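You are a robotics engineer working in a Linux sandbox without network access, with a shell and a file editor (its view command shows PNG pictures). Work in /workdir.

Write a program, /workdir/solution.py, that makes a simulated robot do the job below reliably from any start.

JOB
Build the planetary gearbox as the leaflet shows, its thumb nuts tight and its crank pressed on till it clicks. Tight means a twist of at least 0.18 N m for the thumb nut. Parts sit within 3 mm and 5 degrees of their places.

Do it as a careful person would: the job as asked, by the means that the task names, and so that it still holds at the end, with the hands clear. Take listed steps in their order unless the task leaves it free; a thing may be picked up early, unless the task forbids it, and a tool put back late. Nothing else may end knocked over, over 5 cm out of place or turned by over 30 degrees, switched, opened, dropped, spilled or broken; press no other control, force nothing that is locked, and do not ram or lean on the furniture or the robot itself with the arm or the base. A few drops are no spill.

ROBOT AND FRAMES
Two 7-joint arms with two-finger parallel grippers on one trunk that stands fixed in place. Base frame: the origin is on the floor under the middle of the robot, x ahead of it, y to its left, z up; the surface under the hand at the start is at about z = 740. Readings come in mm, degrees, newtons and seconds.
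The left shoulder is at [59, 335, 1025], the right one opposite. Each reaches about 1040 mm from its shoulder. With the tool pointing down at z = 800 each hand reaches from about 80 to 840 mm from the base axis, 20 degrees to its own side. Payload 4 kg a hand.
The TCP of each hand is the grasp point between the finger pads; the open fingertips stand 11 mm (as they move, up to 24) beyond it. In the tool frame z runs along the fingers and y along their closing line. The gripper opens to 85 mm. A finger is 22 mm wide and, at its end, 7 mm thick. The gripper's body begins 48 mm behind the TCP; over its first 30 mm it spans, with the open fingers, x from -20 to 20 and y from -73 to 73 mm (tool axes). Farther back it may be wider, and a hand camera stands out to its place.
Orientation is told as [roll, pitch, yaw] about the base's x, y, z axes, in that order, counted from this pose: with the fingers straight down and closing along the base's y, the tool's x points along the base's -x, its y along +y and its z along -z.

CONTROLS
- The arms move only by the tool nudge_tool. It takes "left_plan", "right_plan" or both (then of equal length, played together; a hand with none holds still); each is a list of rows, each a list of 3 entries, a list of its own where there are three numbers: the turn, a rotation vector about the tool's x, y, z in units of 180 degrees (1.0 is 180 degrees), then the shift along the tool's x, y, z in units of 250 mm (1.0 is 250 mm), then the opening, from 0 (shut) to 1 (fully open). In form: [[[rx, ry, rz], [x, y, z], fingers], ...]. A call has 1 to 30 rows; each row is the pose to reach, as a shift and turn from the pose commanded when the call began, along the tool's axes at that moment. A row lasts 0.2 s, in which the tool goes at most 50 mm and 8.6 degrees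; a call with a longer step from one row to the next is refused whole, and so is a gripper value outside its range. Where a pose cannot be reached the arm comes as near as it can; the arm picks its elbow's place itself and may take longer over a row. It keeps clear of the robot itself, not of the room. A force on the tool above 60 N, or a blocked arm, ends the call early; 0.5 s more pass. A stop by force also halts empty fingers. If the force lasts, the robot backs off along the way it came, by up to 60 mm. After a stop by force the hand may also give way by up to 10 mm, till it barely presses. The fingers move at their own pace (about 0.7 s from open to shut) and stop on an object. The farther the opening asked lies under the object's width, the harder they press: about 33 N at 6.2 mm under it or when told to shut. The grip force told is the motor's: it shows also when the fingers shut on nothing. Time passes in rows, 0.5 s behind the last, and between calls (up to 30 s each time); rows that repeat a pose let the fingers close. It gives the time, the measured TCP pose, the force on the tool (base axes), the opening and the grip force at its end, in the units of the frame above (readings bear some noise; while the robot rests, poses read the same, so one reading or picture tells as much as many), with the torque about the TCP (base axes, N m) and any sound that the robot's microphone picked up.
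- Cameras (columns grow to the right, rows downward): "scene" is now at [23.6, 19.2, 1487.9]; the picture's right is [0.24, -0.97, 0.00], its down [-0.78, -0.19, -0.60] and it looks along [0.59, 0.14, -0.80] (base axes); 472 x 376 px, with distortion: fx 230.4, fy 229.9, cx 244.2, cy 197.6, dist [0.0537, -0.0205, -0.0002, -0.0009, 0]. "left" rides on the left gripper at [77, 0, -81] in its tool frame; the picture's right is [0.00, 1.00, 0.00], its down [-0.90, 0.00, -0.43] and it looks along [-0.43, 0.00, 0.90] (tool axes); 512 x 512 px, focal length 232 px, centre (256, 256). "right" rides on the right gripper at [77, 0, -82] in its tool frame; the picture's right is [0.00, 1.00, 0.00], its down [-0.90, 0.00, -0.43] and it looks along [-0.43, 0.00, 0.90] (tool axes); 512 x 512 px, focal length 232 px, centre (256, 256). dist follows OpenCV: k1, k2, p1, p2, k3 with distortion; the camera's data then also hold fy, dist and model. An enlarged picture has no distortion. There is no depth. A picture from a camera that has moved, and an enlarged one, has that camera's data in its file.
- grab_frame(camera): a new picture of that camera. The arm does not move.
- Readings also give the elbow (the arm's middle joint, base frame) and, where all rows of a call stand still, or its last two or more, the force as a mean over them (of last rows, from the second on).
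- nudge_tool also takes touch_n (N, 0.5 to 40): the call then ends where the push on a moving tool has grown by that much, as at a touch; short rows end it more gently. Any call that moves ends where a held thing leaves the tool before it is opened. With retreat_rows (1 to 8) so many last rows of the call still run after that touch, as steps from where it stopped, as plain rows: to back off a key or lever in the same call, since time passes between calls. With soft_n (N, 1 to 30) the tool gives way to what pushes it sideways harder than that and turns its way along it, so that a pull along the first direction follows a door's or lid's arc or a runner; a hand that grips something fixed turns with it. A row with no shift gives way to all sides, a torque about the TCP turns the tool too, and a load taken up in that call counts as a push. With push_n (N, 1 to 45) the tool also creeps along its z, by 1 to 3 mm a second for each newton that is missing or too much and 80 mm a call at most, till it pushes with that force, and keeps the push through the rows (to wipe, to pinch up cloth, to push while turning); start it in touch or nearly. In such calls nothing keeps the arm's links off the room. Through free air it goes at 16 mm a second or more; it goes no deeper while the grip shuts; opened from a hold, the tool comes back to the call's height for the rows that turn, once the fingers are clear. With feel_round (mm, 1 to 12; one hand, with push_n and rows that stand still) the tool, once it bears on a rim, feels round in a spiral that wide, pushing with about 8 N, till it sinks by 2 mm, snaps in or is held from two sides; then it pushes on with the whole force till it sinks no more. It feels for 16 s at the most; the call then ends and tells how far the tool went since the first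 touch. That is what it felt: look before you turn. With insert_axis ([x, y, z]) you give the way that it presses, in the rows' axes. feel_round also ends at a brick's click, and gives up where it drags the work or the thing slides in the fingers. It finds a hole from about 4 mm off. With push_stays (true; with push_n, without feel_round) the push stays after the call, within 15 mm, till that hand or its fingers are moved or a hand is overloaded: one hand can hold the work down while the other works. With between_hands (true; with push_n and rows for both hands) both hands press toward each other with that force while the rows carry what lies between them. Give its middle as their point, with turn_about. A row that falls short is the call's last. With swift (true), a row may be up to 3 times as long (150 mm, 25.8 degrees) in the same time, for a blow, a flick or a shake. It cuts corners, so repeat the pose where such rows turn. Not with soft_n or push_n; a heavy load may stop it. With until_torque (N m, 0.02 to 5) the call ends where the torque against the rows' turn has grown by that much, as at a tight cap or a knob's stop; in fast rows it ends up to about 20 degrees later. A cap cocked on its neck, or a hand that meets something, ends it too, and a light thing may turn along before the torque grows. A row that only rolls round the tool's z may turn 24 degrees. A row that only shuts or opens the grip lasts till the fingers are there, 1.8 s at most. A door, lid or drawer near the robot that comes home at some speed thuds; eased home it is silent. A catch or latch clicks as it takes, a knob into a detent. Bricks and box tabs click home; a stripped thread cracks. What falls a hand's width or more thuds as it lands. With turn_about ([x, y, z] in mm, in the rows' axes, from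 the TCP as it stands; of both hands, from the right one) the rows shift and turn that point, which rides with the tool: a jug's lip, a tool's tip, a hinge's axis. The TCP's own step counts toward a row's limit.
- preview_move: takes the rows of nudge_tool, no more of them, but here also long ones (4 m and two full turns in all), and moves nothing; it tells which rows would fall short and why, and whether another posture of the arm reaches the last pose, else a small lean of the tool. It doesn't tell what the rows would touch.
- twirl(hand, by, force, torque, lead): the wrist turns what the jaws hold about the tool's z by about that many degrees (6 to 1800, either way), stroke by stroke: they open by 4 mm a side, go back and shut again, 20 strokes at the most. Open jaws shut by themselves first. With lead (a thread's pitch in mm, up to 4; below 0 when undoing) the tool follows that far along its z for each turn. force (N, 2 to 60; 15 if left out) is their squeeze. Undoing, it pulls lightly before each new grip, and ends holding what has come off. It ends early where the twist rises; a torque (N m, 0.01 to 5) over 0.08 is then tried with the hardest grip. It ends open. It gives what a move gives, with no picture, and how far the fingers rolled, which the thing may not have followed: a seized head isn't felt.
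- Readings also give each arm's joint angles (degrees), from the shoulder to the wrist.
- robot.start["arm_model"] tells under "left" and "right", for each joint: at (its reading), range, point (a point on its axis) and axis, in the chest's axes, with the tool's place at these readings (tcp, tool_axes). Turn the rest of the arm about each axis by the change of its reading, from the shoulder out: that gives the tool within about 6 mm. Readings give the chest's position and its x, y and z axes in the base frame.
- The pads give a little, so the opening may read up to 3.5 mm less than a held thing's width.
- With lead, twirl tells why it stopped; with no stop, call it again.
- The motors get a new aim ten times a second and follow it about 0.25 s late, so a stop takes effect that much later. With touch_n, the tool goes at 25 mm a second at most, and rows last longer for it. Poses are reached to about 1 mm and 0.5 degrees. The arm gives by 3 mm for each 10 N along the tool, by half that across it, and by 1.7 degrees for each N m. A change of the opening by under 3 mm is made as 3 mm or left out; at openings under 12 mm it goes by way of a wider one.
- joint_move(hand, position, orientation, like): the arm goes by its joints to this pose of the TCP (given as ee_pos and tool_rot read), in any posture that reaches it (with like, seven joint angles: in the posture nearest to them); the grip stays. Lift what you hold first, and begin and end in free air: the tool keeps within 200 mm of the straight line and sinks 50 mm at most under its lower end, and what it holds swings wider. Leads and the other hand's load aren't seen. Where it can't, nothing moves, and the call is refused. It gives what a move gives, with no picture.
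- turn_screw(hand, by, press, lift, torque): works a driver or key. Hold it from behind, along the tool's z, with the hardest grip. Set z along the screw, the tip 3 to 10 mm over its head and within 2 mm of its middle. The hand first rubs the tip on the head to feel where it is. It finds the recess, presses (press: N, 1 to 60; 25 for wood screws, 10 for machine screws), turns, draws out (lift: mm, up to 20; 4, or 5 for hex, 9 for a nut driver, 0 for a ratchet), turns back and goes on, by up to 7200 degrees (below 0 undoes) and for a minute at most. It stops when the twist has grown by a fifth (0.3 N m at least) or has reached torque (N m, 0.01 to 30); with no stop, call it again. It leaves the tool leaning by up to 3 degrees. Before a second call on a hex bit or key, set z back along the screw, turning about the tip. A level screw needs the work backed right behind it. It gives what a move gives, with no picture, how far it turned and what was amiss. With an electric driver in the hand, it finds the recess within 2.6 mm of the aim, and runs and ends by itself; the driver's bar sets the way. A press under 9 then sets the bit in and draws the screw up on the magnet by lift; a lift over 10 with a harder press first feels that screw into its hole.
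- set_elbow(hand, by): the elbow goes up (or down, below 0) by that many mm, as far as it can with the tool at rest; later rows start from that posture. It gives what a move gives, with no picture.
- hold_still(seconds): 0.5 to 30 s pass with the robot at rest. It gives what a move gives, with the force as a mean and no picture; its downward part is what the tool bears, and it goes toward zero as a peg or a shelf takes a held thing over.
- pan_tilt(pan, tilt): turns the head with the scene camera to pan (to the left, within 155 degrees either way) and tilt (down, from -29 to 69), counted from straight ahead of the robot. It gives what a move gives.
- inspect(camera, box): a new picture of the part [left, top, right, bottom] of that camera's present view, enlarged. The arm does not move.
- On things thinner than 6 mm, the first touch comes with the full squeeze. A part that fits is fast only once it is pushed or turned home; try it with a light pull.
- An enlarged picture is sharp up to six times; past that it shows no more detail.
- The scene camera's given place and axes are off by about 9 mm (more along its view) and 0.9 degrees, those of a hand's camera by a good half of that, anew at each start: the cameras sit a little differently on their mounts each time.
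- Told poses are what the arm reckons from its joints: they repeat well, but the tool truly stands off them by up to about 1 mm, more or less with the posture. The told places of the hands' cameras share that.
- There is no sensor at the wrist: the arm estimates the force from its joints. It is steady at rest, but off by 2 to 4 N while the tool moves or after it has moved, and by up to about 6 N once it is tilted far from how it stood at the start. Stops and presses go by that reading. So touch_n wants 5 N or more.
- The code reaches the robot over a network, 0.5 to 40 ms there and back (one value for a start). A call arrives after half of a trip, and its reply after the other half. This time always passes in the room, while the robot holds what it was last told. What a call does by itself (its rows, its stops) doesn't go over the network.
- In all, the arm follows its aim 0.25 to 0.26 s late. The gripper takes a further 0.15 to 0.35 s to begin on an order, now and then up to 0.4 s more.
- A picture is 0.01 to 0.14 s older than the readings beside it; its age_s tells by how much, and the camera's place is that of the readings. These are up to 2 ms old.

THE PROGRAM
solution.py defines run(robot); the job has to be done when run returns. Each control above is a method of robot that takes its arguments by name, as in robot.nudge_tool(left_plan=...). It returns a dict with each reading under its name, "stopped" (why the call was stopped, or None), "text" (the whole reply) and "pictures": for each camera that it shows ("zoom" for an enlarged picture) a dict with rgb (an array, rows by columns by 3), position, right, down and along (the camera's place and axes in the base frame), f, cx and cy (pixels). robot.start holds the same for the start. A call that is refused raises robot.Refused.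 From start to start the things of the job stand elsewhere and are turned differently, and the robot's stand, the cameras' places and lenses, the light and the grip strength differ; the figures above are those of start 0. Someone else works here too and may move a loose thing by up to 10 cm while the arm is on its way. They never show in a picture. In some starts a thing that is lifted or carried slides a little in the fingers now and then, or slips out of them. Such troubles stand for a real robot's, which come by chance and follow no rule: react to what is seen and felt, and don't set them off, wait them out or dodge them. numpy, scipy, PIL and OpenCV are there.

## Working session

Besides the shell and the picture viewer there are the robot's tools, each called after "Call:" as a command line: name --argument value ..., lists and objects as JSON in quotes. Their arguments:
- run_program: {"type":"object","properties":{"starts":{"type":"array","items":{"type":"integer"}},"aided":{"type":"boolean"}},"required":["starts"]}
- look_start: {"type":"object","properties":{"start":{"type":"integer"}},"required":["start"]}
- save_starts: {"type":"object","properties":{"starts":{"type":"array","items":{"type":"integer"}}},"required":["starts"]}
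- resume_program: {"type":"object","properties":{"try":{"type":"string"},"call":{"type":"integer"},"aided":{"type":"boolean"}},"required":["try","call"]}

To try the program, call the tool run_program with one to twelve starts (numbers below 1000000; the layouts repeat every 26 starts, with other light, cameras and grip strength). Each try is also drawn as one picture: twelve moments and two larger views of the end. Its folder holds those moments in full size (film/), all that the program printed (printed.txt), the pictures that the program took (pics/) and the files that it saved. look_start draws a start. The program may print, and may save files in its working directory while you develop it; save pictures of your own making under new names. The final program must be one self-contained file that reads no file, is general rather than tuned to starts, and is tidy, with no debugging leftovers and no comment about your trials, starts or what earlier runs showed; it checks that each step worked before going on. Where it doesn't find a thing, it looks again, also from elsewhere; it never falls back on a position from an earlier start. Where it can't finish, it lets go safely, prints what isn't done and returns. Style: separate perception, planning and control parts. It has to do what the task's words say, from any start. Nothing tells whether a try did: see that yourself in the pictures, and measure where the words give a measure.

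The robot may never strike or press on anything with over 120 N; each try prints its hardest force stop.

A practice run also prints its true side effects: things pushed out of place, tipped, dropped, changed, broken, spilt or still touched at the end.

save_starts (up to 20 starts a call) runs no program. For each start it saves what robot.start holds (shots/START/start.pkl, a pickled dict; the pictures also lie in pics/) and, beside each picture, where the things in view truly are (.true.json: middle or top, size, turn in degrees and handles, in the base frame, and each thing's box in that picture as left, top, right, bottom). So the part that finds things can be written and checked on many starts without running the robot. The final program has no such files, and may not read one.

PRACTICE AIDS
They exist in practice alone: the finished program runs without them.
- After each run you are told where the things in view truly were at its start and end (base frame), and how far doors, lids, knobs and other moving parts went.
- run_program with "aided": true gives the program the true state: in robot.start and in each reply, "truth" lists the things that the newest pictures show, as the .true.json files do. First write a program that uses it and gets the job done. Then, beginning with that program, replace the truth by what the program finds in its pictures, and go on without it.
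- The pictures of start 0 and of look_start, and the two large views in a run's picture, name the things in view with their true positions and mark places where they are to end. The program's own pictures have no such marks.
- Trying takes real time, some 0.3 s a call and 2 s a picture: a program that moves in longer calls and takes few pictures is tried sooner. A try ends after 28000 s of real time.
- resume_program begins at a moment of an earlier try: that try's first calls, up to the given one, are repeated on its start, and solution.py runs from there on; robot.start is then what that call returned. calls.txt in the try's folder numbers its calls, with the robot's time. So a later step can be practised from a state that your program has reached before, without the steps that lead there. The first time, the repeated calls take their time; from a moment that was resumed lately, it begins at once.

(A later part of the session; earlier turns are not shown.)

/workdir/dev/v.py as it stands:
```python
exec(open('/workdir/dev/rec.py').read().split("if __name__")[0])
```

```bash
cd /workdir && cat dev/debug.py dev/build.py dev/rec.py dev/st.py; ls runs
```

```text
# ---------------- dev only ----------------
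import pickle, time, traceback
np.set_printoptions(precision=2, suppress=True, linewidth=170)
LOG=open('log.txt','w'); REC=[]
def log(*a): print(*a,file=LOG); LOG.flush()
def _pose(p): return f'{p.p.round(2)} yaw {p.yaw:.1f} lean {p.lean:.1f}'
def _wrap(obj,name,after):
    old=getattr(obj,name) if not isinstance(obj,dict) else obj[name]
    def new(*a,**k):
        r=old(*a,**k); after(r,*a,**k); return r
    if isinstance(obj,dict): obj[name]=new
    else: setattr(obj,name,new)
G=globals(); CALLS=[0]; STEP=['']
def _read(r,arm,reply):
    if reply.get('stopped') or 'sound' in reply.get('text','').lower():
        log('     stop',str(reply.get('stopped')).split(';')[0].replace('the force on the tool changed by as much as was asked','touch'),arm.pose.p,reply.get(arm.side+'_contact_force'),'w',arm.width,{k:v for k,v in reply.items() if 'sound' in k or 'heard' in k})
_wrap(Arm,'read',_read)
def _pic(p,arm,*a):
    p.number=len(REC)
    g=BUILDER[0].bench.gearbox
    REC.append(dict(step=STEP[0],side=arm.side,jpg=cv2.imencode('.png',p.rgb)[1],f=p.f,centre=p.centre,tool=(p.tool.p,p.tool.R),opening=p.opening,mount=(arm.mount.p,arm.mount.R),
        load=arm.load and (arm.load.kind.name,arm.load.pose.p,arm.load.pose.R),clock=arm.reply['clock'],
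        gearbox=g and (g.pose.p,g.pose.R,[(s.label,t.pose.p,t.pose.R) for s,t in g.fitted.items()]),fits=[]))
_wrap(Arm,'picture',_pic)
def _name(shape): return next((k.name for k in KINDS if k.shape is shape),'group')
QUIET=[0]
def _fit(r,shape,pose,pics,spread,*a,**k):
    if QUIET[0]: return
    REC[pics[0].number]['fits'].append((_name(shape),r[0].p,r[0].R,r[1]))
    log(f'   fit #{pics[0].number} {_name(shape)} {_pose(r[0])} sup {r[1]:.2f} d {(r[0].p-pose.p).round(2)} {rotation_vector(r[0].R@pose.R.T).round(1)}')
_wrap(G,'fit_pose',_fit)
_ti=Bench.take_in
def take_in(self,views):
    QUIET[0]=1; _ti(self,views); QUIET[0]=0
    log('  bench:','; '.join(f'{t.kind.name} {t.middle[0]:.0f},{t.middle[1]:.0f} l{t.pose.lean:.0f} r{t.rating:.2f}' for t in sorted(self.everything,key=lambda t:t.kind.name)))
Bench.take_in=take_in
_wrap(G,'calibrate_mount',lambda r,arm,s,h: log('  cal',arm.side,len(s),r[0].p-arm.mount.p,rotation_vector(arm.mount.R.T@r[0].R),'miss',round(r[1],2)))
def _before(cls,name,f):
    old=getattr(cls,name)
    def new(*a,**k): f(*a,**k); return old(*a,**k)
    setattr(cls,name,new)
import zlib,base64
RESUME=None
def _lean(d): return {k:({c:{a:b for a,b in p.items() if a!='rgb'}|{'rgb':np.zeros(p['rgb'].shape,np.uint8)} for c,p in v.items()} if k=='pictures' else v) for k,v in d.items()}
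def save_state(b):
    g=b.bench.gearbox
    st=dict(call=CALLS[0],start=_lean(b.robot.start),step=STEP[0],working=b.working.side,
      arms=[(a.mount.p,a.mount.R,a.opening,_lean(a.reply)) for a in b.arms],
      things=[(t.kind.name,t.pose.p,t.pose.R,t.rating) for t in b.bench.things],
      gearbox=(g.pose.p,g.pose.R,[(s.label,t.pose.p,t.pose.R) for s,t in g.fitted.items()]),map=(b.bench.obstacles.free_from,b.bench.obstacles.seen))
    open(f'state_{CALLS[0]}.pkz','wb').write(zlib.compress(pickle.dumps(st)))
def load_state(b,st):
    KN={k.name:k for k in KINDS}; SN={s.label:s for s in LEAFLET}
    for a,(p,R,o,r) in zip(b.arms,st['arms']): a.mount=Pose(p,R); a.opening=o; a.read(r)
    b.working=getattr(b,st['working'])
    b.bench.things=[Thing(KN[n],Pose(p,R),r) for n,p,R,r in st['things']]
    g=b.bench.gearbox=Gearbox(Pose(*st['gearbox'][:2]))
    for l,p,R in st['gearbox'][2]: g.put(SN[l],Pose(p,R))
    b.bench.obstacles.free_from,b.bench.obstacles.seen=st['map']
class Counting:
    def __init__(s,robot): s._r=robot; s.start=robot.start; s.Refused=robot.Refused; s.last=None
    def __getattr__(s,n):
        f=getattr(s._r,n)
        def call(**k):
            CALLS[0]+=1; s.last=f(**k)
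            if n=='twirl' or 'feel_round' in k or 'push_n' in k or 'until_torque' in k or any('sound' in x or 'heard' in x for x in s.last):
                log('     >',n,{a:b for a,b in k.items() if 'plan' not in a},{a:b for a,b in s.last.items() if not a.startswith(('left_','right_','chest','head','text','pictures','truth','left j','right j'))},
                    s.last['left_ee_pos'],s.last['left_contact_force'],s.last['left_torque'],s.last['left_width'])
            return s.last
        return call
def _step(b,step,*a,**k):
    STEP[0]=step.label; log('STEP',step.label,'call',CALLS[0],'clock',b.left.reply['clock'],'cpu',round(time.process_time()))
    if not (b.left.load or b.right.load): save_state(b)
_before(Builder,'fit',_step)
_before(Builder,'take',lambda b,arm,t,g: log(f'  take {arm.side} {t.kind.name} {_pose(t.pose)} tilt {180-(t.pose@g.tool).lean:.0f} wrist',np.round(wrist_state(arm.shoulder,t.pose@g.tool))))
_before(Builder,'set_down',lambda b,arm,p: log(f'  set down {_pose(p)} wrist',np.round(wrist_state(arm.shoulder,p@arm.load.pose.inverse()))))
_wrap(Arm,'set_fingers',lambda r,arm,o: log(f'     fingers {o:.0f} -> {arm.width} at {arm.pose.p} force',arm.reply[arm.side+'_contact_force']))
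def _follow(r,arm,poses,**k):
    miss=arm.pose.p-poses[-1].p
    if np.linalg.norm(miss)>2.2 and not r and (k or len(poses)<4): log('     miss',miss,'rows',len(poses),k,'force',arm.reply[arm.side+'_contact_force'],'t',arm.reply['clock'])
_wrap(Arm,'follow',_follow)
BUILDER=[None]
def _init(r,b,robot): BUILDER[0]=b; b.robot=robot
_wrap(Builder,'__init__',_init)
def _quiet(name,show):
    old=G[name]
    def new(kind,pose,*a,**k):
        q=QUIET[0]; QUIET[0]=1; r=old(kind,pose,*a,**k); QUIET[0]=q
        p=next(x for x in a if isinstance(x,Picture)); REC[p.number]['fits'].append((kind.name,r[0].p,r[0].R,r[1]))
        log(f'   {show} #{p.number} {kind.name} sup {r[1]:.2f} d {(r[0].p-pose.p).round(2)} {rotation_vector(r[0].R@pose.R.T).round(1)}'); return r
    G[name]=new
_quiet('fit_held','held'); _quiet('fit_on_pin','onpin')
_wrap(Builder,'lower',lambda r,b,step,tool: log('   lowered',r,(b.left.pose.p-tool.p),b.left.reply['left_contact_force']))
_print=print
def print(*a,**k):
    if 'file' not in k: _print('!!',*a,file=LOG); LOG.flush()
    _print(*a,**k)
_run=run
def run(robot):
    robot=Counting(robot)
    if RESUME:
        st=pickle.loads(zlib.decompress(base64.b64decode(RESUME))); robot.start=st['start']; CALLS[0]=st['call']
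        Builder.survey=lambda b: load_state(b,st)
    try: _run(robot)
    except Exception: print(traceback.format_exc()[-1200:])
    finally:
        pickle.dump(REC,open('rec.pkl','wb')); log('END cpu',round(time.process_time())); LOG.close()
"""build.py [debug [x=EXPERIMENT.py] [RUN CALL]]"""
import sys,glob,base64,zlib
src=''.join(open(f).read().rstrip('\n')+'\n' for f in sorted(glob.glob('/workdir/src/*.py')))
args=sys.argv[1:]
if args:
    src+=open('/workdir/dev/debug.py').read()
    rest=[a for a in args[1:] if not a.startswith('x=')]
    if rest:
        d=sorted(glob.glob(f'/workdir/runs/{rest[0]}*'))[0]
        src+='\nRESUME=%r\n'%base64.b64encode(open(f'{d}/state_{rest[1]}.pkz','rb').read())
    for a in args:
        if a.startswith('x='): src+='\n'+open('/workdir/dev/'+a[2:]).read()
open('/workdir/solution.py','w').write(src)
import sys,glob,pickle
for f in sorted(glob.glob('/workdir/src/[a-f]*.py')): exec(open(f).read())
np.set_printoptions(precision=2,suppress=True,linewidth=170)
KN={k.name:k for k in KINDS}; SN={s.label:s for s in LEAFLET}
class FakeArm: pass
def rundir(r): return sorted(glob.glob(f'/workdir/runs/{r}*'))[0]
def records(r): return pickle.load(open(rundir(r)+'/rec.pkl','rb'))
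def pic(d,mount=None):
    a=FakeArm(); a.mount=Pose(*(mount or d['mount'])); a.side=d['side']
    return Picture(dict(rgb=cv2.imdecode(d['jpg'],1),f=d['f'],cx=d['centre'][0]+.5,cy=d['centre'][1]+.5),a,Pose(*d['tool']),d['opening'])
def gearbox(d):
    g=Gearbox(Pose(*d['gearbox'][:2]))
    for l,p,R in d['gearbox'][2]: g.fitted[SN[l]]=Thing(SN[l].kind,Pose(p,R))
    g.kind=g.as_kind(); return g
def draw(p,solids,size=512,others=()):
    im=cv2.resize(p.rgb[:,:,::-1],(size,size),interpolation=cv2.INTER_CUBIC); s=size/512
    for (sh,po),col in zip(solids,[(0,255,0),(255,0,255),(0,255,255)]*9):
        for u,v in (Trace(sh,po,p,others).pixels+.5)*s-.5: cv2.circle(im,(int(u*16),int(v*16)),9,col,-1,cv2.LINE_AA,4)
    return im
def sheet(ims,cols):
    while len(ims)%cols: ims.append(ims[0]*0)
    cv2.imwrite('/workdir/pics/sheet.png',np.vstack([np.hstack(ims[i:i+cols]) for i in range(0,len(ims),cols)]))
def numbers(t):
    out=[]
    for a in t.split(','):
        b=a.split('-'); out+=range(int(b[0]),int(b[-1])+1)
    return out
if __name__=='__main__':
    R=records(sys.argv[1]); ims=[]; size=int(sys.argv[4]) if len(sys.argv)>4 else 400
    for i in numbers(sys.argv[2]):
        if i>=len(R): break
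        d=R[i]; last={}
        for n,p,M,s in d['fits']:
            if n!='group' or n not in last: last[n]=Pose(p,M)
        so=[(gearbox(d).kind.shape if n=='group' else KN[n].shape,po) for n,po in last.items()] if len(sys.argv)<6 else []
        im=draw(pic(d),so,size); cv2.putText(im,f"{i} {d['step']}",(4,16),0,.55,(0,255,255),1); ims.append(im)
    sheet(ims,int(sys.argv[3]) if len(sys.argv)>3 else 4)
"""offline state loader"""
exec(open('/workdir/dev/v.py').read())
import zlib,time
for f in sorted(glob.glob('/workdir/src/[g-z]*.py')): exec(open(f).read())
def state(run,call):
    st=pickle.loads(zlib.decompress(open(rundir(run)+f'/state_{call}.pkz','rb').read()))
    r=FakeArm(); r.start=st['start']; b=Builder(r)
    for a,(p,R,o,rep) in zip(b.arms,st['arms']): a.mount=Pose(p,R); a.opening=o; a.read(rep)
    b.bench.things=[Thing(KN[n],Pose(p,R),r) for n,p,R,r in st['things']]
    g=b.bench.gearbox=Gearbox(Pose(*st['gearbox'][:2]))
    for l,p,R in st['gearbox'][2]: g.put(SN[l],Pose(p,R))
    b.bench.obstacles.free_from,b.bench.obstacles.seen=st['map']
    return b
002_start0
003_start0
004_start0
005_start0
006_start0
007_start11
008_start11
009_start10
009_start12
009_start2
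009_start4
009_start5
009_start7
010_start10
010_start11
010_start3
010_start4
011_start11
012_start11
013_start11
014_start11
015_start11
016_start11
017_start11
018_start11
```

```bash
cd /workdir && python3 dev/build.py debug && python3 -m py_compile solution.py
```

```text
(no output)
```

Call:
run_program --starts '[11,1,2,6]'

```text
start 11: the program ran to its end; ended at 2182 s after 915 calls; force stops 0; side effects: none; picture: runs/019_start11/film.png
truly, at the start (base frame, mm): gearbox base middle [646.0, 133.0, 772.0], turned -80.0 degrees; large bearing middle [511.0, 173.0, 744.0], turned 68.0 degrees; large bearing middle [655.0, 10.0, 744.0], turned -173.0 degrees; planet carrier middle [602.0, 520.0, 758.0], turned 92.0 degrees; brass bush middle [711.0, -29.0, 751.0], turned 179.0 degrees; planet gear middle [527.0, -141.0, 750.0], turned -132.0 degrees; brass bush middle [467.0, -142.0, 751.0], turned -145.0 degrees; planet gear middle [752.0, -173.0, 750.0], turned 126.0 degrees; brass bush middle [773.0, 178.0, 751.0], turned -148.0 degrees; planet gear middle [694.0, -275.0, 750.0], turned -44.0 degrees; sun gear middle [486.0, 99.0, 764.0], turned 178.0 degrees; ring gear middle [601.0, 350.0, 754.0], turned -98.0 degrees; spacer middle [669.0, -52.0, 746.0], turned -21.0 degrees; spacer middle [460.0, 187.0, 746.0], turned 52.0 degrees; spacer middle [689.0, -213.0, 746.0], turned 63.0 degrees; top bridge middle [786.0, 330.0, 744.0], turned -70.0 degrees
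truly, at the end (base frame, mm): gearbox base middle [646.0, 133.0, 772.0], turned -80.0 degrees; large bearing middle [638.0, 132.0, 754.0], turned 76.0 degrees; large bearing middle [655.0, 10.0, 744.0], turned -173.0 degrees; planet carrier middle [642.0, 125.0, 769.0], turned 35.0 degrees; brass bush middle [608.0, 129.0, 774.0], turned -140.0 degrees; planet gear middle [655.0, 108.0, 775.0], turned -124.0 degrees; brass bush middle [655.0, 107.0, 774.0], turned -122.0 degrees; planet gear middle [650.0, 159.0, 775.0], turned -115.0 degrees; brass bush middle [650.0, 159.0, 774.0], turned -131.0 degrees; planet gear middle [410.0, 79.0, 750.0], turned 45.0 degrees; sun gear middle [486.0, 99.0, 764.0], turned 178.0 degrees; ring gear middle [601.0, 350.0, 754.0], turned -98.0 degrees; spacer middle [669.0, -52.0, 746.0], turned -21.0 degrees; spacer middle [460.0, 187.0, 746.0], turned 52.0 degrees; spacer middle [689.0, -213.0, 746.0], turned 63.0 degrees; top bridge middle [786.0, 330.0, 744.0], turned -70.0 degrees
bush 2: the bush has slid in the fingers
planet gear 2: the planet gear is not on its seat
planet gear 2: the planet gear does not go onto its seat
planet gear 2: the gearbox is not where it was
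planet gear 2: the planet gear does not go onto its seat
planet gear 2: the planet gear does not go onto its seat
planet gear 2: the planet gear does not go onto its seat
planet gear 2: the planet gear does not go onto its seat
planet gear 2: the gearbox is not where it was
planet gear 2: the gearbox is not where it was
Stopped, because planet gear 2: the gearbox is not where it was. Not done: planet gear 2, planet gear 3, sun gear, ring gear, spacer 1, spacer 2, spacer 3, bridge, upper bearing, thumb nut 1, thumb nut 2, thumb nut 3, crank.

start 1: the program ran to its end; ended at 3098 s after 1316 calls; force stops 0; side effects: none; picture: runs/019_start1/film.png
truly, at the start (base frame, mm): gearbox base middle [477.0, 76.0, 772.0], turned -4.0 degrees; large bearing middle [645.0, 114.0, 744.0], turned 158.0 degrees; large bearing middle [765.0, -22.0, 744.0], turned -170.0 degrees; planet carrier middle [650.0, 414.0, 758.0], turned -3.0 degrees; brass bush middle [369.0, -237.0, 751.0], turned 5.0 degrees; planet gear middle [782.0, -165.0, 750.0], turned -6.0 degrees; brass bush middle [615.0, 164.0, 751.0], turned 165.0 degrees; planet gear middle [669.0, -296.0, 750.0], turned -87.0 degrees; brass bush middle [611.0, 65.0, 751.0], turned -54.0 degrees; planet gear middle [557.0, -222.0, 750.0], turned 28.0 degrees; sun gear middle [698.0, -129.0, 764.0], turned 104.0 degrees; ring gear middle [567.0, 276.0, 754.0], turned -73.0 degrees; spacer middle [487.0, -70.0, 746.0], turned 41.0 degrees; spacer middle [614.0, -159.0, 746.0], turned 116.0 degrees; spacer middle [743.0, 131.0, 746.0], turned 88.0 degrees; top bridge middle [726.0, 273.0, 744.0], turned -83.0 degrees
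truly, at the end (base frame, mm): gearbox base middle [476.0, 78.0, 772.0], turned -5.0 degrees; large bearing middle [476.0, 70.0, 754.0], turned 154.0 degrees; large bearing middle [476.0, 70.0, 797.0], turned -175.0 degrees; planet carrier middle [475.0, 63.0, 769.0], turned -3.0 degrees; brass bush middle [474.0, 40.0, 774.0], turned 50.0 degrees; planet gear middle [474.0, 40.0, 775.0], turned 34.0 degrees; brass bush middle [502.0, 84.0, 774.0], turned 154.0 degrees; planet gear middle [451.0, 86.0, 775.0], turned -26.0 degrees; brass bush middle [451.0, 86.0, 774.0], turned -67.0 degrees; planet gear middle [502.0, 84.0, 775.0], turned 153.0 degrees; ring gear middle [482.0, 66.0, 763.0], turned -125.0 degrees; spacer middle [482.0, 132.0, 783.0], turned 52.0 degrees; spacer middle [526.0, 34.0, 783.0], turned 170.0 degrees; spacer middle [420.0, 44.0, 783.0], turned 128.0 degrees; top bridge middle [477.0, 86.0, 793.0], turned -5.0 degrees; thumb nut middle [419.0, 44.0, 804.0], turned 177.0 degrees
carrier: the fingers missed the carrier
upper bearing: the bearing does not go onto its seat
upper bearing: the bearing does not go onto its seat
upper bearing: the bearing does not go onto its seat
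upper bearing: the bearing does not go onto its seat
upper bearing: the bearing does not go onto its seat
upper bearing: the bearing does not go onto its seat
crank: the left arm fell short of its goal
crank: the crank could not be made ready
crank: the crank could not be made ready
crank: the crank could not be made ready
crank: the crank could not be made ready
crank: the crank could not be made ready
crank: the crank could not be made ready
crank: the crank could not be made ready
crank: the crank could not be made ready
Stopped, because crank: the crank could not be made ready. Not done: crank.

start 2: the program ran to its end; ended at 1771 s after 606 calls; force stops 0; side effects: none; picture: runs/019_start2/film.png
truly, at the start (base frame, mm): gearbox base middle [567.0, 151.0, 772.0], turned -174.0 degrees; large bearing middle [706.0, 201.0, 744.0], turned 100.0 degrees; large bearing middle [612.0, -233.0, 744.0], turned -135.0 degrees; planet carrier middle [566.0, 472.0, 758.0], turned 21.0 degrees; brass bush middle [492.0, -68.0, 751.0], turned 160.0 degrees; planet gear middle [365.0, -236.0, 750.0], turned 95.0 degrees; brass bush middle [689.0, 259.0, 751.0], turned 114.0 degrees; planet gear middle [833.0, -124.0, 750.0], turned 157.0 degrees; brass bush middle [699.0, -148.0, 751.0], turned -6.0 degrees; planet gear middle [564.0, -162.0, 750.0], turned 134.0 degrees; sun gear middle [751.0, 134.0, 764.0], turned -53.0 degrees; ring gear middle [470.0, 328.0, 754.0], turned 171.0 degrees; spacer middle [680.0, 122.0, 746.0], turned 117.0 degrees; spacer middle [590.0, -66.0, 746.0], turned -148.0 degrees; spacer middle [730.0, 58.0, 746.0], turned -67.0 degrees; top bridge middle [700.0, 402.0, 744.0], turned 102.0 degrees
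truly, at the end (base frame, mm): gearbox base middle [566.0, 151.0, 772.0], turned -176.0 degrees; large bearing middle [565.0, 158.0, 754.0], turned 89.0 degrees; large bearing middle [565.0, 158.0, 797.0], turned -82.0 degrees; planet carrier middle [572.0, 155.0, 769.0], turned 66.0 degrees; brass bush middle [541.0, 141.0, 774.0], turned 179.0 degrees; planet gear middle [592.0, 146.0, 775.0], turned 166.0 degrees; brass bush middle [592.0, 146.0, 774.0], turned 103.0 degrees; planet gear middle [562.0, 188.0, 775.0], turned -13.0 degrees; brass bush middle [562.0, 188.0, 774.0], turned 24.0 degrees; planet gear middle [541.0, 141.0, 775.0], turned -164.0 degrees; sun gear middle [565.0, 158.0, 787.0], turned -50.0 degrees; ring gear middle [566.0, 151.0, 763.0], turned -176.0 degrees; spacer middle [570.0, 97.0, 783.0], turned 106.0 degrees; spacer middle [616.0, 193.0, 783.0], turned -129.0 degrees; spacer middle [510.0, 185.0, 783.0], turned -107.0 degrees; top bridge middle [551.0, 165.0, 793.0], turned 64.0 degrees
planet gear 3: the fingers missed the planet gear
The gearbox is built.

start 6: the program ran to its end; ended at 1629 s after 532 calls; force stops 0; side effects: none; picture: runs/019_start6/film.png
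truly, at the start (base frame, mm): gearbox base middle [659.0, 185.0, 772.0], turned -87.0 degrees; large bearing middle [819.0, 167.0, 744.0], turned -86.0 degrees; large bearing middle [787.0, 349.0, 744.0], turned -51.0 degrees; planet carrier middle [612.0, 522.0, 758.0], turned -48.0 degrees; brass bush middle [696.0, -215.0, 751.0], turned 108.0 degrees; planet gear middle [698.0, 47.0, 750.0], turned 158.0 degrees; brass bush middle [432.0, 127.0, 751.0], turned -67.0 degrees; planet gear middle [618.0, 28.0, 750.0], turned -3.0 degrees; brass bush middle [537.0, 64.0, 751.0], turned -13.0 degrees; planet gear middle [812.0, -8.0, 750.0], turned -166.0 degrees; sun gear middle [736.0, -56.0, 764.0], turned -19.0 degrees; ring gear middle [414.0, 267.0, 754.0], turned 90.0 degrees; spacer middle [487.0, -158.0, 746.0], turned 53.0 degrees; spacer middle [816.0, 102.0, 746.0], turned -80.0 degrees; spacer middle [620.0, -40.0, 746.0], turned 13.0 degrees; top bridge middle [773.0, 465.0, 744.0], turned -111.0 degrees
truly, at the end (base frame, mm): gearbox base middle [659.0, 185.0, 772.0], turned -87.0 degrees; large bearing middle [651.0, 184.0, 797.0], turned -126.0 degrees; large bearing middle [651.0, 184.0, 754.0], turned -125.0 degrees; planet carrier middle [644.0, 184.0, 769.0], turned -88.0 degrees; brass bush middle [621.0, 183.0, 774.0], turned 163.0 degrees; planet gear middle [665.0, 211.0, 775.0], turned -130.0 degrees; brass bush middle [667.0, 159.0, 774.0], turned -66.0 degrees; planet gear middle [667.0, 159.0, 775.0], turned -10.0 degrees; brass bush middle [665.0, 211.0, 774.0], turned 21.0 degrees; planet gear middle [621.0, 184.0, 775.0], turned -99.0 degrees; sun gear middle [651.0, 185.0, 787.0], turned -32.0 degrees; ring gear middle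 [647.0, 177.0, 763.0], turned 153.0 degrees; spacer middle [713.0, 187.0, 783.0], turned 86.0 degrees; spacer middle [622.0, 129.0, 783.0], turned -32.0 degrees; spacer middle [617.0, 236.0, 783.0], turned 53.0 degrees; top bridge middle [644.0, 170.0, 793.0], turned 153.0 degrees
bridge: the bridge has slid in the fingers
The gearbox is built.
```

```bash
cd /workdir && grep -n "STEP\|!!" runs/019_start11/log.txt | head -40 && sed -n '/STEP planet gear 1/,$p' runs/019_start11/log.txt | cut -c1-230 | head -130
```

```text
33:STEP lower bearing call 57 clock 101.5 cpu 72
44:STEP carrier call 78 clock 193.7 cpu 79
56:STEP bush 1 call 99 clock 226.8 cpu 90
69:STEP bush 2 call 115 clock 258.7 cpu 98
86:!! bush 2: the bush has slid in the fingers
91:STEP bush 2 call 152 clock 321.8 cpu 108
104:STEP bush 3 call 168 clock 345.9 cpu 116
124:STEP planet gear 1 call 206 clock 420.2 cpu 129
137:STEP planet gear 2 call 223 clock 450.7 cpu 141
160:!! planet gear 2: the planet gear is not on its seat
164:STEP planet gear 2 call 305 clock 636.4 cpu 223
193:!! planet gear 2: the planet gear does not go onto its seat
201:STEP planet gear 2 call 412 clock 855.4 cpu 300
207:!! planet gear 2: the gearbox is not where it was
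214:STEP planet gear 2 call 475 clock 1004.2 cpu 387
238:!! planet gear 2: the planet gear does not go onto its seat
245:STEP planet gear 2 call 563 clock 1227.0 cpu 484
269:!! planet gear 2: the planet gear does not go onto its seat
276:STEP planet gear 2 call 650 clock 1458.7 cpu 601
303:!! planet gear 2: the planet gear does not go onto its seat
311:STEP planet gear 2 call 741 clock 1725.1 cpu 707
334:!! planet gear 2: the planet gear does not go onto its seat
342:STEP planet gear 2 call 825 clock 1936.0 cpu 820
358:!! planet gear 2: the gearbox is not where it was
366:STEP planet gear 2 call 897 clock 2132.6 cpu 944
372:!! planet gear 2: the gearbox is not where it was
373:!! Stopped, because planet gear 2: the gearbox is not where it was. Not done: planet gear 2, planet gear 3, sun gear, ring gear, spacer 1, spacer 2, spacer 3, bridge, upper bearing, thumb nut 1, thumb nut 2, thumb nut 3, crank.
STEP planet gear 1 call 206 clock 420.2 cpu 129
  take left planet gear [ 525.97 -141.43  740.  ] yaw -12.1 lean 0.0 tilt 0 wrist [666.  66.  -4.]
   fit #63 planet gear [ 526.72 -141.34  740.  ] yaw -12.4 lean 0.0 sup 0.77 d [-0.45  0.09  0.  ] [ 0.   0.  -0.3]
     fingers 0 -> 20.8 at [ 527.6 -141.   777.6] force [0.8, 1.9, 0.1]
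   held #64 planet gear sup 0.84 d [0.02 0.2  0.02] [-0.  -0.   0.4]
   fit #65 group [637.23 130.61 739.85] yaw -79.8 lean 0.1 sup 0.80 d [ 0.09 -0.    0.02] [-0.1 -0.  -0. ]
   fit #65 group [637.23 130.61 739.85] yaw -79.6 lean 0.1 sup 0.81 d [0. 0. 0.] [0.  0.  0.2]
   lowered True [ 0.07 -0.58  0.17] [2.1, 1.7, 2.6]
   held #66 planet gear sup 0.84 d [ 0.02 -0.01  0.02] [-0. -0. -0.]
     fingers 28 -> 27.6 at [656.6 106.5 800.8] force [0.0, 0.7, 0.4]
   fit #67 group [637.65 131.27 740.41] yaw -80.2 lean 0.2 sup 0.75 d [ 0.42 -0.23  0.56] [-0.2 -0.2 -0.4]
   fit #67 group [637.65 131.27 740.41] yaw -80.6 lean 0.2 sup 0.77 d [0. 0. 0.] [ 0.   0.  -0.4]
   onpin #68 planet gear sup 0.74 d [-0.26 -0.57 -0.66] [ 0.1  0.2 -0.5]
STEP planet gear 2 call 223 clock 450.7 cpu 141
  take right planet gear [ 750.47 -172.89  740.  ] yaw 6.4 lean 0.0 tilt 0 wrist [711.  78.   1.]
   fit #69 planet gear [ 751.01 -172.53  740.  ] yaw 6.3 lean 0.0 sup 0.69 d [0.54 0.36 0.  ] [ 0.   0.  -0.1]
     fingers 0 -> 20.8 at [ 751.2 -171.3  777.6] force [-0.7, -1.3, -1.9]
  set down [410.  80. 740.] yaw 36.4 lean 0.0 wrist [544.  46.  -5.]
   held #70 planet gear sup 0.82 d [ 0.07  0.46 -0.05] [-0.  -0.   0.1]
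     miss [0.3 0.2 2.6] rows 3 {'touch_n': 5} force [0.3, -2.7, 3.3] t 484.5
     miss [ 0.   0.1 -2.7] rows 2 {} force [0.0, -1.5, 0.0] t 485.9
     fingers 33 -> 33.2 at [410.3  80.1 775.2] force [0.0, -1.5, 0.0]
  take left planet gear [409.94  80.17 740.  ] yaw 36.4 lean 0.0 tilt 0 wrist [434.  32.   4.]
   fit #71 planet gear [410.16  79.62 740.  ] yaw 36.4 lean 0.0 sup 0.75 d [ 0.22 -0.55  0.  ] [0. 0. 0.]
     fingers 0 -> 20.8 at [410.9  79.5 777.4] force [1.1, 1.8, 0.5]
   held #72 planet gear sup 0.83 d [-0.09 -0.09  0.01] [-0.  -0.1 -0.5]
   fit #73 group [638.15 131.33 739.52] yaw -80.6 lean 0.6 sup 0.75 d [-0.19 -0.07 -0.89] [ 0.6 -0.  -0.3]
   fit #73 group [638.15 131.33 739.52] yaw -80.8 lean 0.6 sup 0.76 d [0. 0. 0.] [ 0.  -0.  -0.2]
     miss [ 0.62 -0.12  2.3 ] rows 13 {'touch_n': 8} force [-0.3, 3.2, 3.3] t 516.5
   lowered True [ 0.62 -0.12  0.8 ] [-0.3, 3.2, 3.3]
   held #74 planet gear sup 0.84 d [ 0.03 -0.    0.01] [-0.  -0.1  0. ]
     miss [-0.3 -0.1 -2.4] rows 2 {} force [1.1, 2.4, 0.7] t 519.6
     fingers 28 -> 28.5 at [651.1 158.7 799.8] force [1.1, 2.4, 0.7]
   fit #75 group [637.68 131.51 739.89] yaw -80.1 lean 0.2 sup 0.72 d [0.36 0.63 0.38] [ 0.2 -0.2  0.5]
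   fit #75 group [637.68 131.51 739.89] yaw -80.5 lean 0.2 sup 0.65 d [0. 0. 0.] [-0.  -0.  -0.4]
   onpin #76 planet gear sup 0.29 d [ 0.06 -0.09  1.01] [ 0.1  0.2 -6.9]
!! planet gear 2: the planet gear is not on its seat
  bench: bearing 655,9 l0 r0.72; bridge 759,335 l0 r0.91; crank 815,51 l90 r0.75; gearbox 645,132 l0 r1.00; planet gear 693,-275 l0 r0.73; ring gear 590,358 l0 r0.78; spacer 669,-53 l0 r0.75; spacer 460,186 l0 r0.79; spacer 688,-2
  bench: bearing 655,10 l0 r0.70; bridge 759,335 l0 r0.91; crank 816,52 l90 r0.77; gearbox 646,133 l0 r1.00; planet gear 692,-275 l0 r0.70; ring gear 590,358 l0 r0.77; spacer 459,186 l0 r0.80; spacer 669,-52 l0 r0.76; spacer 687,-
  bench: bearing 655,10 l0 r0.70; bridge 759,334 l0 r0.91; bush 555,-490 l98 r0.36; crank 814,52 l90 r0.77; gearbox 646,133 l0 r1.00; planet gear 692,-275 l0 r0.72; ring gear 590,358 l0 r0.77; spacer 459,187 l0 r0.74; spacer 687,-
STEP planet gear 2 call 305 clock 636.4 cpu 223
  take right planet gear [ 692.22 -274.68  740.  ] yaw -12.9 lean 0.0 tilt 0 wrist [638.  61.   5.]
   fit #93 planet gear [ 693.24 -274.65  740.  ] yaw -13.6 lean 0.0 sup 0.71 d [-0.18  0.03  0.  ] [ 0.   0.  -0.7]
     fingers 0 -> 20.8 at [ 693.6 -274.7  777.6] force [-0.9, -0.2, 1.1]
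  set down [410.  80. 740.] yaw 17.1 lean 0.0 wrist [543.  46. -10.]
   held #94 planet gear sup 0.81 d [-0.22  0.23 -0.03] [-0.  -0.   0.1]
     miss [0.6 0.4 2.8] rows 3 {'touch_n': 5} force [-0.5, -1.4, 3.6] t 670.9
     fingers 33 -> 33.2 at [410.3  79.8 777.8] force [0.0, -0.5, -0.1]
  take left planet gear [409.73  79.91 740.  ] yaw 17.1 lean 0.0 tilt 0 wrist [434.  32.   0.]
   fit #95 planet gear [409.64  79.62 740.  ] yaw 17.2 lean 0.0 sup 0.75 d [-0.09 -0.28  0.  ] [0.  0.  0.1]
     fingers 0 -> 20.8 at [409.9  79.4 777.2] force [0.9, 1.9, 1.6]
   held #96 planet gear sup 0.82 d [-0.21 -0.05  0.05] [-0.1 -0.1 -0.7]
   fit #97 group [637.76 130.84 740.55] yaw -81.2 lean 0.7 sup 0.67 d [0.08 0.46 0.55] [ 0.4 -0.6  0.4]
   fit #97 group [637.76 130.84 740.55] yaw -81.3 lean 0.7 sup 0.65 d [0. 0. 0.] [-0.   0.  -0.1]
     stop stopped in row 7 (left hand): touch [651.2 158.8 821.9] [0.8, 1.4, 2.8] w 20.8 {}
     stop stopped in row 6 (left hand): touch [651.2 158.6 821.4] [1.3, 1.2, 2.3] w 20.8 {}
     stop stopped in row 5 (left hand): touch [651.  158.4 821.4] [0.2, 2.4, 1.6] w 20.8 {}
     stop stopped in row 6 (left hand): touch [650.4 158.2 821.2] [1.6, 2.1, 3.7] w 20.8 {}
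     stop stopped in row 7 (left hand): touch [650.5 158.  821.1] [1.0, 0.7, 2.3] w 20.8 {}
   lowered False [ 0.13 -0.05 18.91] [1.0, 0.7, 2.3]
   held #98 planet gear sup 0.84 d [-0.46 -0.19  0.62] [-1.2  2.4 -0. ]
   fit #99 group [637.44 130.91 740.6 ] yaw -81.3 lean 0.6 sup 0.66 d [0.1  0.34 0.06] [ 0.3 -0.4 -0.1]
   fit #99 group [637.44 130.91 740.6 ] yaw -81.5 lean 0.6 sup 0.66 d [0. 0. 0.] [-0.   0.  -0.2]
     stop stopped in row 8 (left hand): touch [649.3 157.6 821.5] [2.7, 2.2, 3.0] w 20.8 {}
     stop stopped in row 6 (left hand): touch [649.3 157.6 821.3] [0.6, 2.1, 2.3] w 20.8 {}
     stop stopped in row 5 (left hand): touch [649.6 157.7 821.3] [1.9, 2.9, 2.4] w 20.8 {}
     stop stopped in row 6 (left hand): touch [650.1 157.5 821.4] [1.6, 1.7, 2.4] w 20.8 {}
     stop stopped in row 6 (left hand): touch [649.9 157.3 821.3] [1.5, 2.7, 0.5] w 20.8 {}
   lowered False [ 0.69 -0.19 19.66] [1.5, 2.7, 0.5]
!! planet gear 2: the planet gear does not go onto its seat
  set down [410.  80. 740.] yaw 30.8 lean 0.0 wrist [418.  27.  15.]
   held #100 planet gear sup 0.84 d [-0.04  0.01 -0.02] [ 0.   0.1 -0.3]
     stop stopped in row 3 (left hand): touch [409.5  80.  776.6] [-0.1, 2.0, 0.6] w 20.8 {}
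     fingers 33 -> 32.9 at [409.5  79.9 776.6] force [0.0, 1.7, 0.7]
  bench: bearing 655,10 l0 r0.72; bridge 759,334 l0 r0.91; bush 555,-490 l98 r0.36; crank 815,52 l90 r0.74; gearbox 645,132 l0 r1.00; planet gear 410,80 l0 r1.00; ring gear 590,358 l0 r0.77; spacer 669,-52 l0 r0.72; spacer 459,187
  bench: bearing 654,10 l0 r0.70; bridge 759,335 l0 r0.91; bush 555,-490 l98 r0.36; crank 815,52 l90 r0.78; gearbox 645,133 l0 r1.00; planet gear 410,80 l0 r0.86; ring gear 590,358 l0 r0.79; spacer 459,186 l0 r0.82; spacer 669,-52
  bench: bearing 654,10 l0 r0.70; bridge 759,334 l0 r0.92; bush 556,-490 l98 r0.41; crank 815,52 l90 r0.77; gearbox 645,133 l0 r1.00; planet gear 409,79 l0 r0.73; ring gear 590,358 l0 r0.79; spacer 460,187 l0 r0.72; spacer 688,-21
STEP planet gear 2 call 412 clock 855.4 cpu 300
  take left planet gear [409.12  79.48 740.  ] yaw 0.6 lean 0.0 tilt 0 wrist [434.  32.  -1.]
   fit #117 planet gear [409.67  79.73 740.  ] yaw 0.8 lean 0.0 sup 0.76 d [0.55 0.25 0.  ] [0.  0.  0.3]
     fingers 0 -> 20.8 at [409.5  79.7 776.8] force [0.2, 2.4, 1.3]
   held #118 planet gear sup 0.84 d [-0.01  0.23 -0.02] [ 0.  -0.   0.2]
   fit #119 group [637.37 131.8  739.18] yaw -80.6 lean 0.9 sup 0.52 d [ 0.39  0.46 -0.82] [ 0.4 -0.8  0.9]
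!! planet gear 2: the gearbox is not where it was
  set down [410.  80. 740.] yaw 2.0 lean 0.0 wrist [432.  31.   0.]
   held #120 planet gear sup 0.84 d [-0.03 -0.02 -0.04] [-0.   0.   0.1]
     fingers 33 -> 32.9 at [409.8  79.9 776.7] force [1.9, 2.0, 0.5]
  bench: bearing 654,10 l0 r0.71; bridge 759,334 l0 r0.92; bush 556,-490 l98 r0.41; crank 815,52 l90 r0.75; gearbox 645,132 l0 r1.00; planet gear 410,80 l0 r1.00; ring gear 590,358 l0 r0.79; spacer 669,-52 l0 r0.75; spacer 460,187
  bench: bearing 654,10 l0 r0.72; bridge 758,335 l0 r0.90; bush 556,-490 l98 r0.41; crank 815,52 l90 r0.78; gearbox 645,133 l0 r1.00; planet gear 410,79 l0 r0.88; ring gear 590,358 l0 r0.78; spacer 459,186 l0 r0.77; spacer 669,-52
  bench: bearing 654,10 l0 r0.72; bridge 758,335 l0 r0.91; bush 555,-490 l98 r0.40; crank 814,52 l90 r0.77; gearbox 645,133 l0 r1.00; planet gear 409,79 l0 r0.71; ring gear 590,358 l0 r0.78; spacer 459,187 l0 r0.77; spacer 687,-21
STEP planet gear 2 call 475 clock 1004.2 cpu 387
  take left planet gear [409.36  79.4  740.  ] yaw 2.0 lean 0.0 tilt 0 wrist [434.  32.   0.]
   fit #137 planet gear [409.75  79.61 740.  ] yaw 2.2 lean 0.0 sup 0.76 d [0.39 0.21 0.  ] [0.  0.  0.2]
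     fingers 0 -> 20.8 at [410.   78.6 777. ] force [0.4, 4.0, 1.5]
   held #138 planet gear sup 0.83 d [ 0.06  0.35 -0.01] [ 0.  -0.2 -0.1]
   fit #139 group [637.55 132.24 739.45] yaw -79.8 lean 0.1 sup 0.56 d [-0.12  0.   -0.55] [ 0.1 -0.1  0.1]
   fit #139 group [637.55 132.24 739.45] yaw -84.0 lean 0.1 sup 0.51 d [0. 0. 0.] [-0.   0.  -4.2]
     stop stopped in row 6 (left hand): touch [652.4 159.7 821.7] [1.4, 1.7, 2.5] w 20.8 {}
     stop stopped in row 6 (left hand): touch [652.3 159.4 821.5] [0.6, 3.4, 3.8] w 20.8 {}
     > nudge_tool {'push_n': 10, 'feel_round': 3.5} {'stopped': None, 'clock': 1055.3, 'the left tool went since the first touch': [1.0, 0.9, -0.9]} [653.0, 160.6, 820.4] [-0.7, 1.9, 8.5] [-0.31, 0.28, -0.07] 20.8
     stop stopped in row 5 (left hand): touch [653.1 160.6 820.5] [1.9, 0.1, 3.0] w 20.8 {}
     stop stopped in row 5 (left hand): touch [653.2 160.6 820.5] [0.3, 2.0, 2.4] w 20.8 {}
     stop stopped in row 6 (left hand): touch [653.3 160.3 820.6] [-0.4, 3.8, 2.9] w 20.8 {}
   lowered False [ 1.54  1.12 19.65] [-0.4, 3.8, 2.9]
   held #140 planet gear sup 0.85 d [-0.88 -0.59  0.44] [-1.5  2.6  3.1]
   fit #141 group [637.58 131.68 739.42] yaw -79.8 lean 0.0 sup 0.74 d [ 0.07  0.3  -0.02] [-0. -0.  0.]
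   fit #141 group [637.58 131.68 739.42] yaw -79.7 lean 0.0 sup 0.70 d [0. 0. 0.] [-0.   0.   0.1]
     stop stopped in row 7 (left hand): touch [652.4 158.7 821.1] [0.2, 2.4, 2.3] w 20.8 {}
     stop stopped in row 6 (left hand): touch [652.2 158.4 820.9] [1.3, 1.6, 3.1] w 20.8 {}
     > nudge_tool {'push_n': 10, 'feel_round': 3.5} {'stopped': None, 'clock': 1093.3, 'the left tool went since the first touch': [0.0, 0.4, -0.4]} [651.9, 158.8, 819.9] [0.1, 0.8, 8.1] [-0.36, 0.01, -0.12] 20.8
     stop stopped in row 6 (left hand): touch [651.9 159.3 820.3] [-0.5, 2.7, 3.1] w 20.8 {}
     stop stopped in row 5 (left hand): touch [651.8 159.6 820.4] [0.7, 0.6, 3.2] w 20.8 {}
     stop stopped in row 7 (left hand): touch [651.8 159.7 820.5] [-1.2, 0.8, 3.4] w 20.8 {}
   lowered False [ 0.64  1.64 19.98] [-1.2, 0.8, 3.4]
!! planet gear 2: the planet gear does not go onto its seat
  set down [410.  80. 740.] yaw 10.2 lean 0.0 wrist [417.  27.   6.]
   held #142 planet gear sup 0.83 d [-0.02 -0.02  0.02] [-0.   0.   0.1]
     fingers 33 -> 32.9 at [409.2  79.9 773.8] force [2.2, 2.5, 1.1]
  bench: bearing 654,10 l0 r0.72; bridge 758,335 l0 r0.91; bush 555,-490 l98 r0.40; crank 815,52 l90 r0.76; gearbox 645,133 l0 r1.00; planet gear 410,80 l0 r1.00; ring gear 590,358 l0 r0.78; spacer 669,-52 l0 r0.79; spacer 459,187
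  bench: bearing 655,10 l0 r0.72; bridge 758,335 l0 r0.92; bush 555,-490 l98 r0.40; crank 815,53 l90 r0.79; gearbox 645,133 l0 r1.00; planet gear 410,79 l0 r0.88; ring gear 589,358 l0 r0.78; spacer 459,186 l0 r0.81; spacer 669,-53
  bench: bearing 655,10 l0 r0.72; bridge 759,334 l0 r0.91; bush 555,-489 l98 r0.41; crank 815,52 l90 r0.78; gearbox 645,133 l0 r1.00; planet gear 409,79 l0 r0.74; ring gear 589,358 l0 r0.78; spacer 460,186 l0 r0.78; spacer 687,-21
STEP planet gear 2 call 563 clock 1227.0 cpu 484
  take left planet gear [409.4   79.14 740.  ] yaw 10.2 lean 0.0 tilt 0 wrist [435.  32.  -7.]
   fit #159 planet gear [409.58  79.47 740.  ] yaw 10.4 lean 0.0 sup 0.75 d [0.18 0.34 0.  ] [0.  0.  0.2]
     fingers 0 -> 20.8 at [409.   79.5 777.3] force [3.2, 1.6, -0.8]
   held #160 planet gear sup 0.85 d [ 0.1   0.15 -0.03] [-0.  -0.   0.1]
   fit #161 group [637.59 130.25 738.48] yaw -81.5 lean 0.3 sup 0.65 d [-0.22 -0.54 -1.52] [ 0.1 -0.2 -1.5]
   fit #161 group [637.59 130.25 738.48] yaw -82.0 lean 0.3 sup 0.63 d [0. 0. 0.] [ 0.   0.  -0.5]
     stop stopped in row 7 (left hand): touch [652.4 155.5 822.4] [1.7, 2.0, 2.9] w 20.8 {}
     stop stopped in row 5 (left hand): touch [652.1 156.2 822. ] [1.9, 1.9, 2.3] w 20.8 {}
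```

```bash
cd /workdir && ls -la --time-style=full-iso runs/019_start*/log.txt runs/019_start*/film.png runs/019_start*/state_57.pkz 2>/dev/null; tail -n1 runs/019_start*/log.txt; python3 dev/rec.py 019_start11 67,68,73,75,76,97 3 512
```

```text
-rw-r--r-- 1 agent agent 1122454 1970-01-01 00:00:00.000000000 +0000 runs/019_start1/film.png
-rw-r--r-- 1 agent agent   74913 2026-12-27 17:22:51.963716337 +0000 runs/019_start1/log.txt
-rw-r--r-- 1 agent agent 1185579 1970-01-01 00:00:00.000000000 +0000 runs/019_start11/film.png
-rw-r--r-- 1 agent agent   40515 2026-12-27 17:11:02.743723232 +0000 runs/019_start11/log.txt
-rw-r--r-- 1 agent agent   10390 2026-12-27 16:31:34.719746252 +0000 runs/019_start11/state_57.pkz
-rw-r--r-- 1 agent agent 1173886 1970-01-01 00:00:00.000000000 +0000 runs/019_start2/film.png
-rw-r--r-- 1 agent agent   37609 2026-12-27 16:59:17.399730088 +0000 runs/019_start2/log.txt
-rw-r--r-- 1 agent agent 1153896 1970-01-01 00:00:00.000000000 +0000 runs/019_start6/film.png
-rw-r--r-- 1 agent agent   34465 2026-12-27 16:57:58.335730857 +0000 runs/019_start6/log.txt
==> runs/019_start1/log.txt <==
END cpu 897

==> runs/019_start11/log.txt <==
END cpu 955

==> runs/019_start2/log.txt <==
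END cpu 353

==> runs/019_start6/log.txt <==
END cpu 333
```

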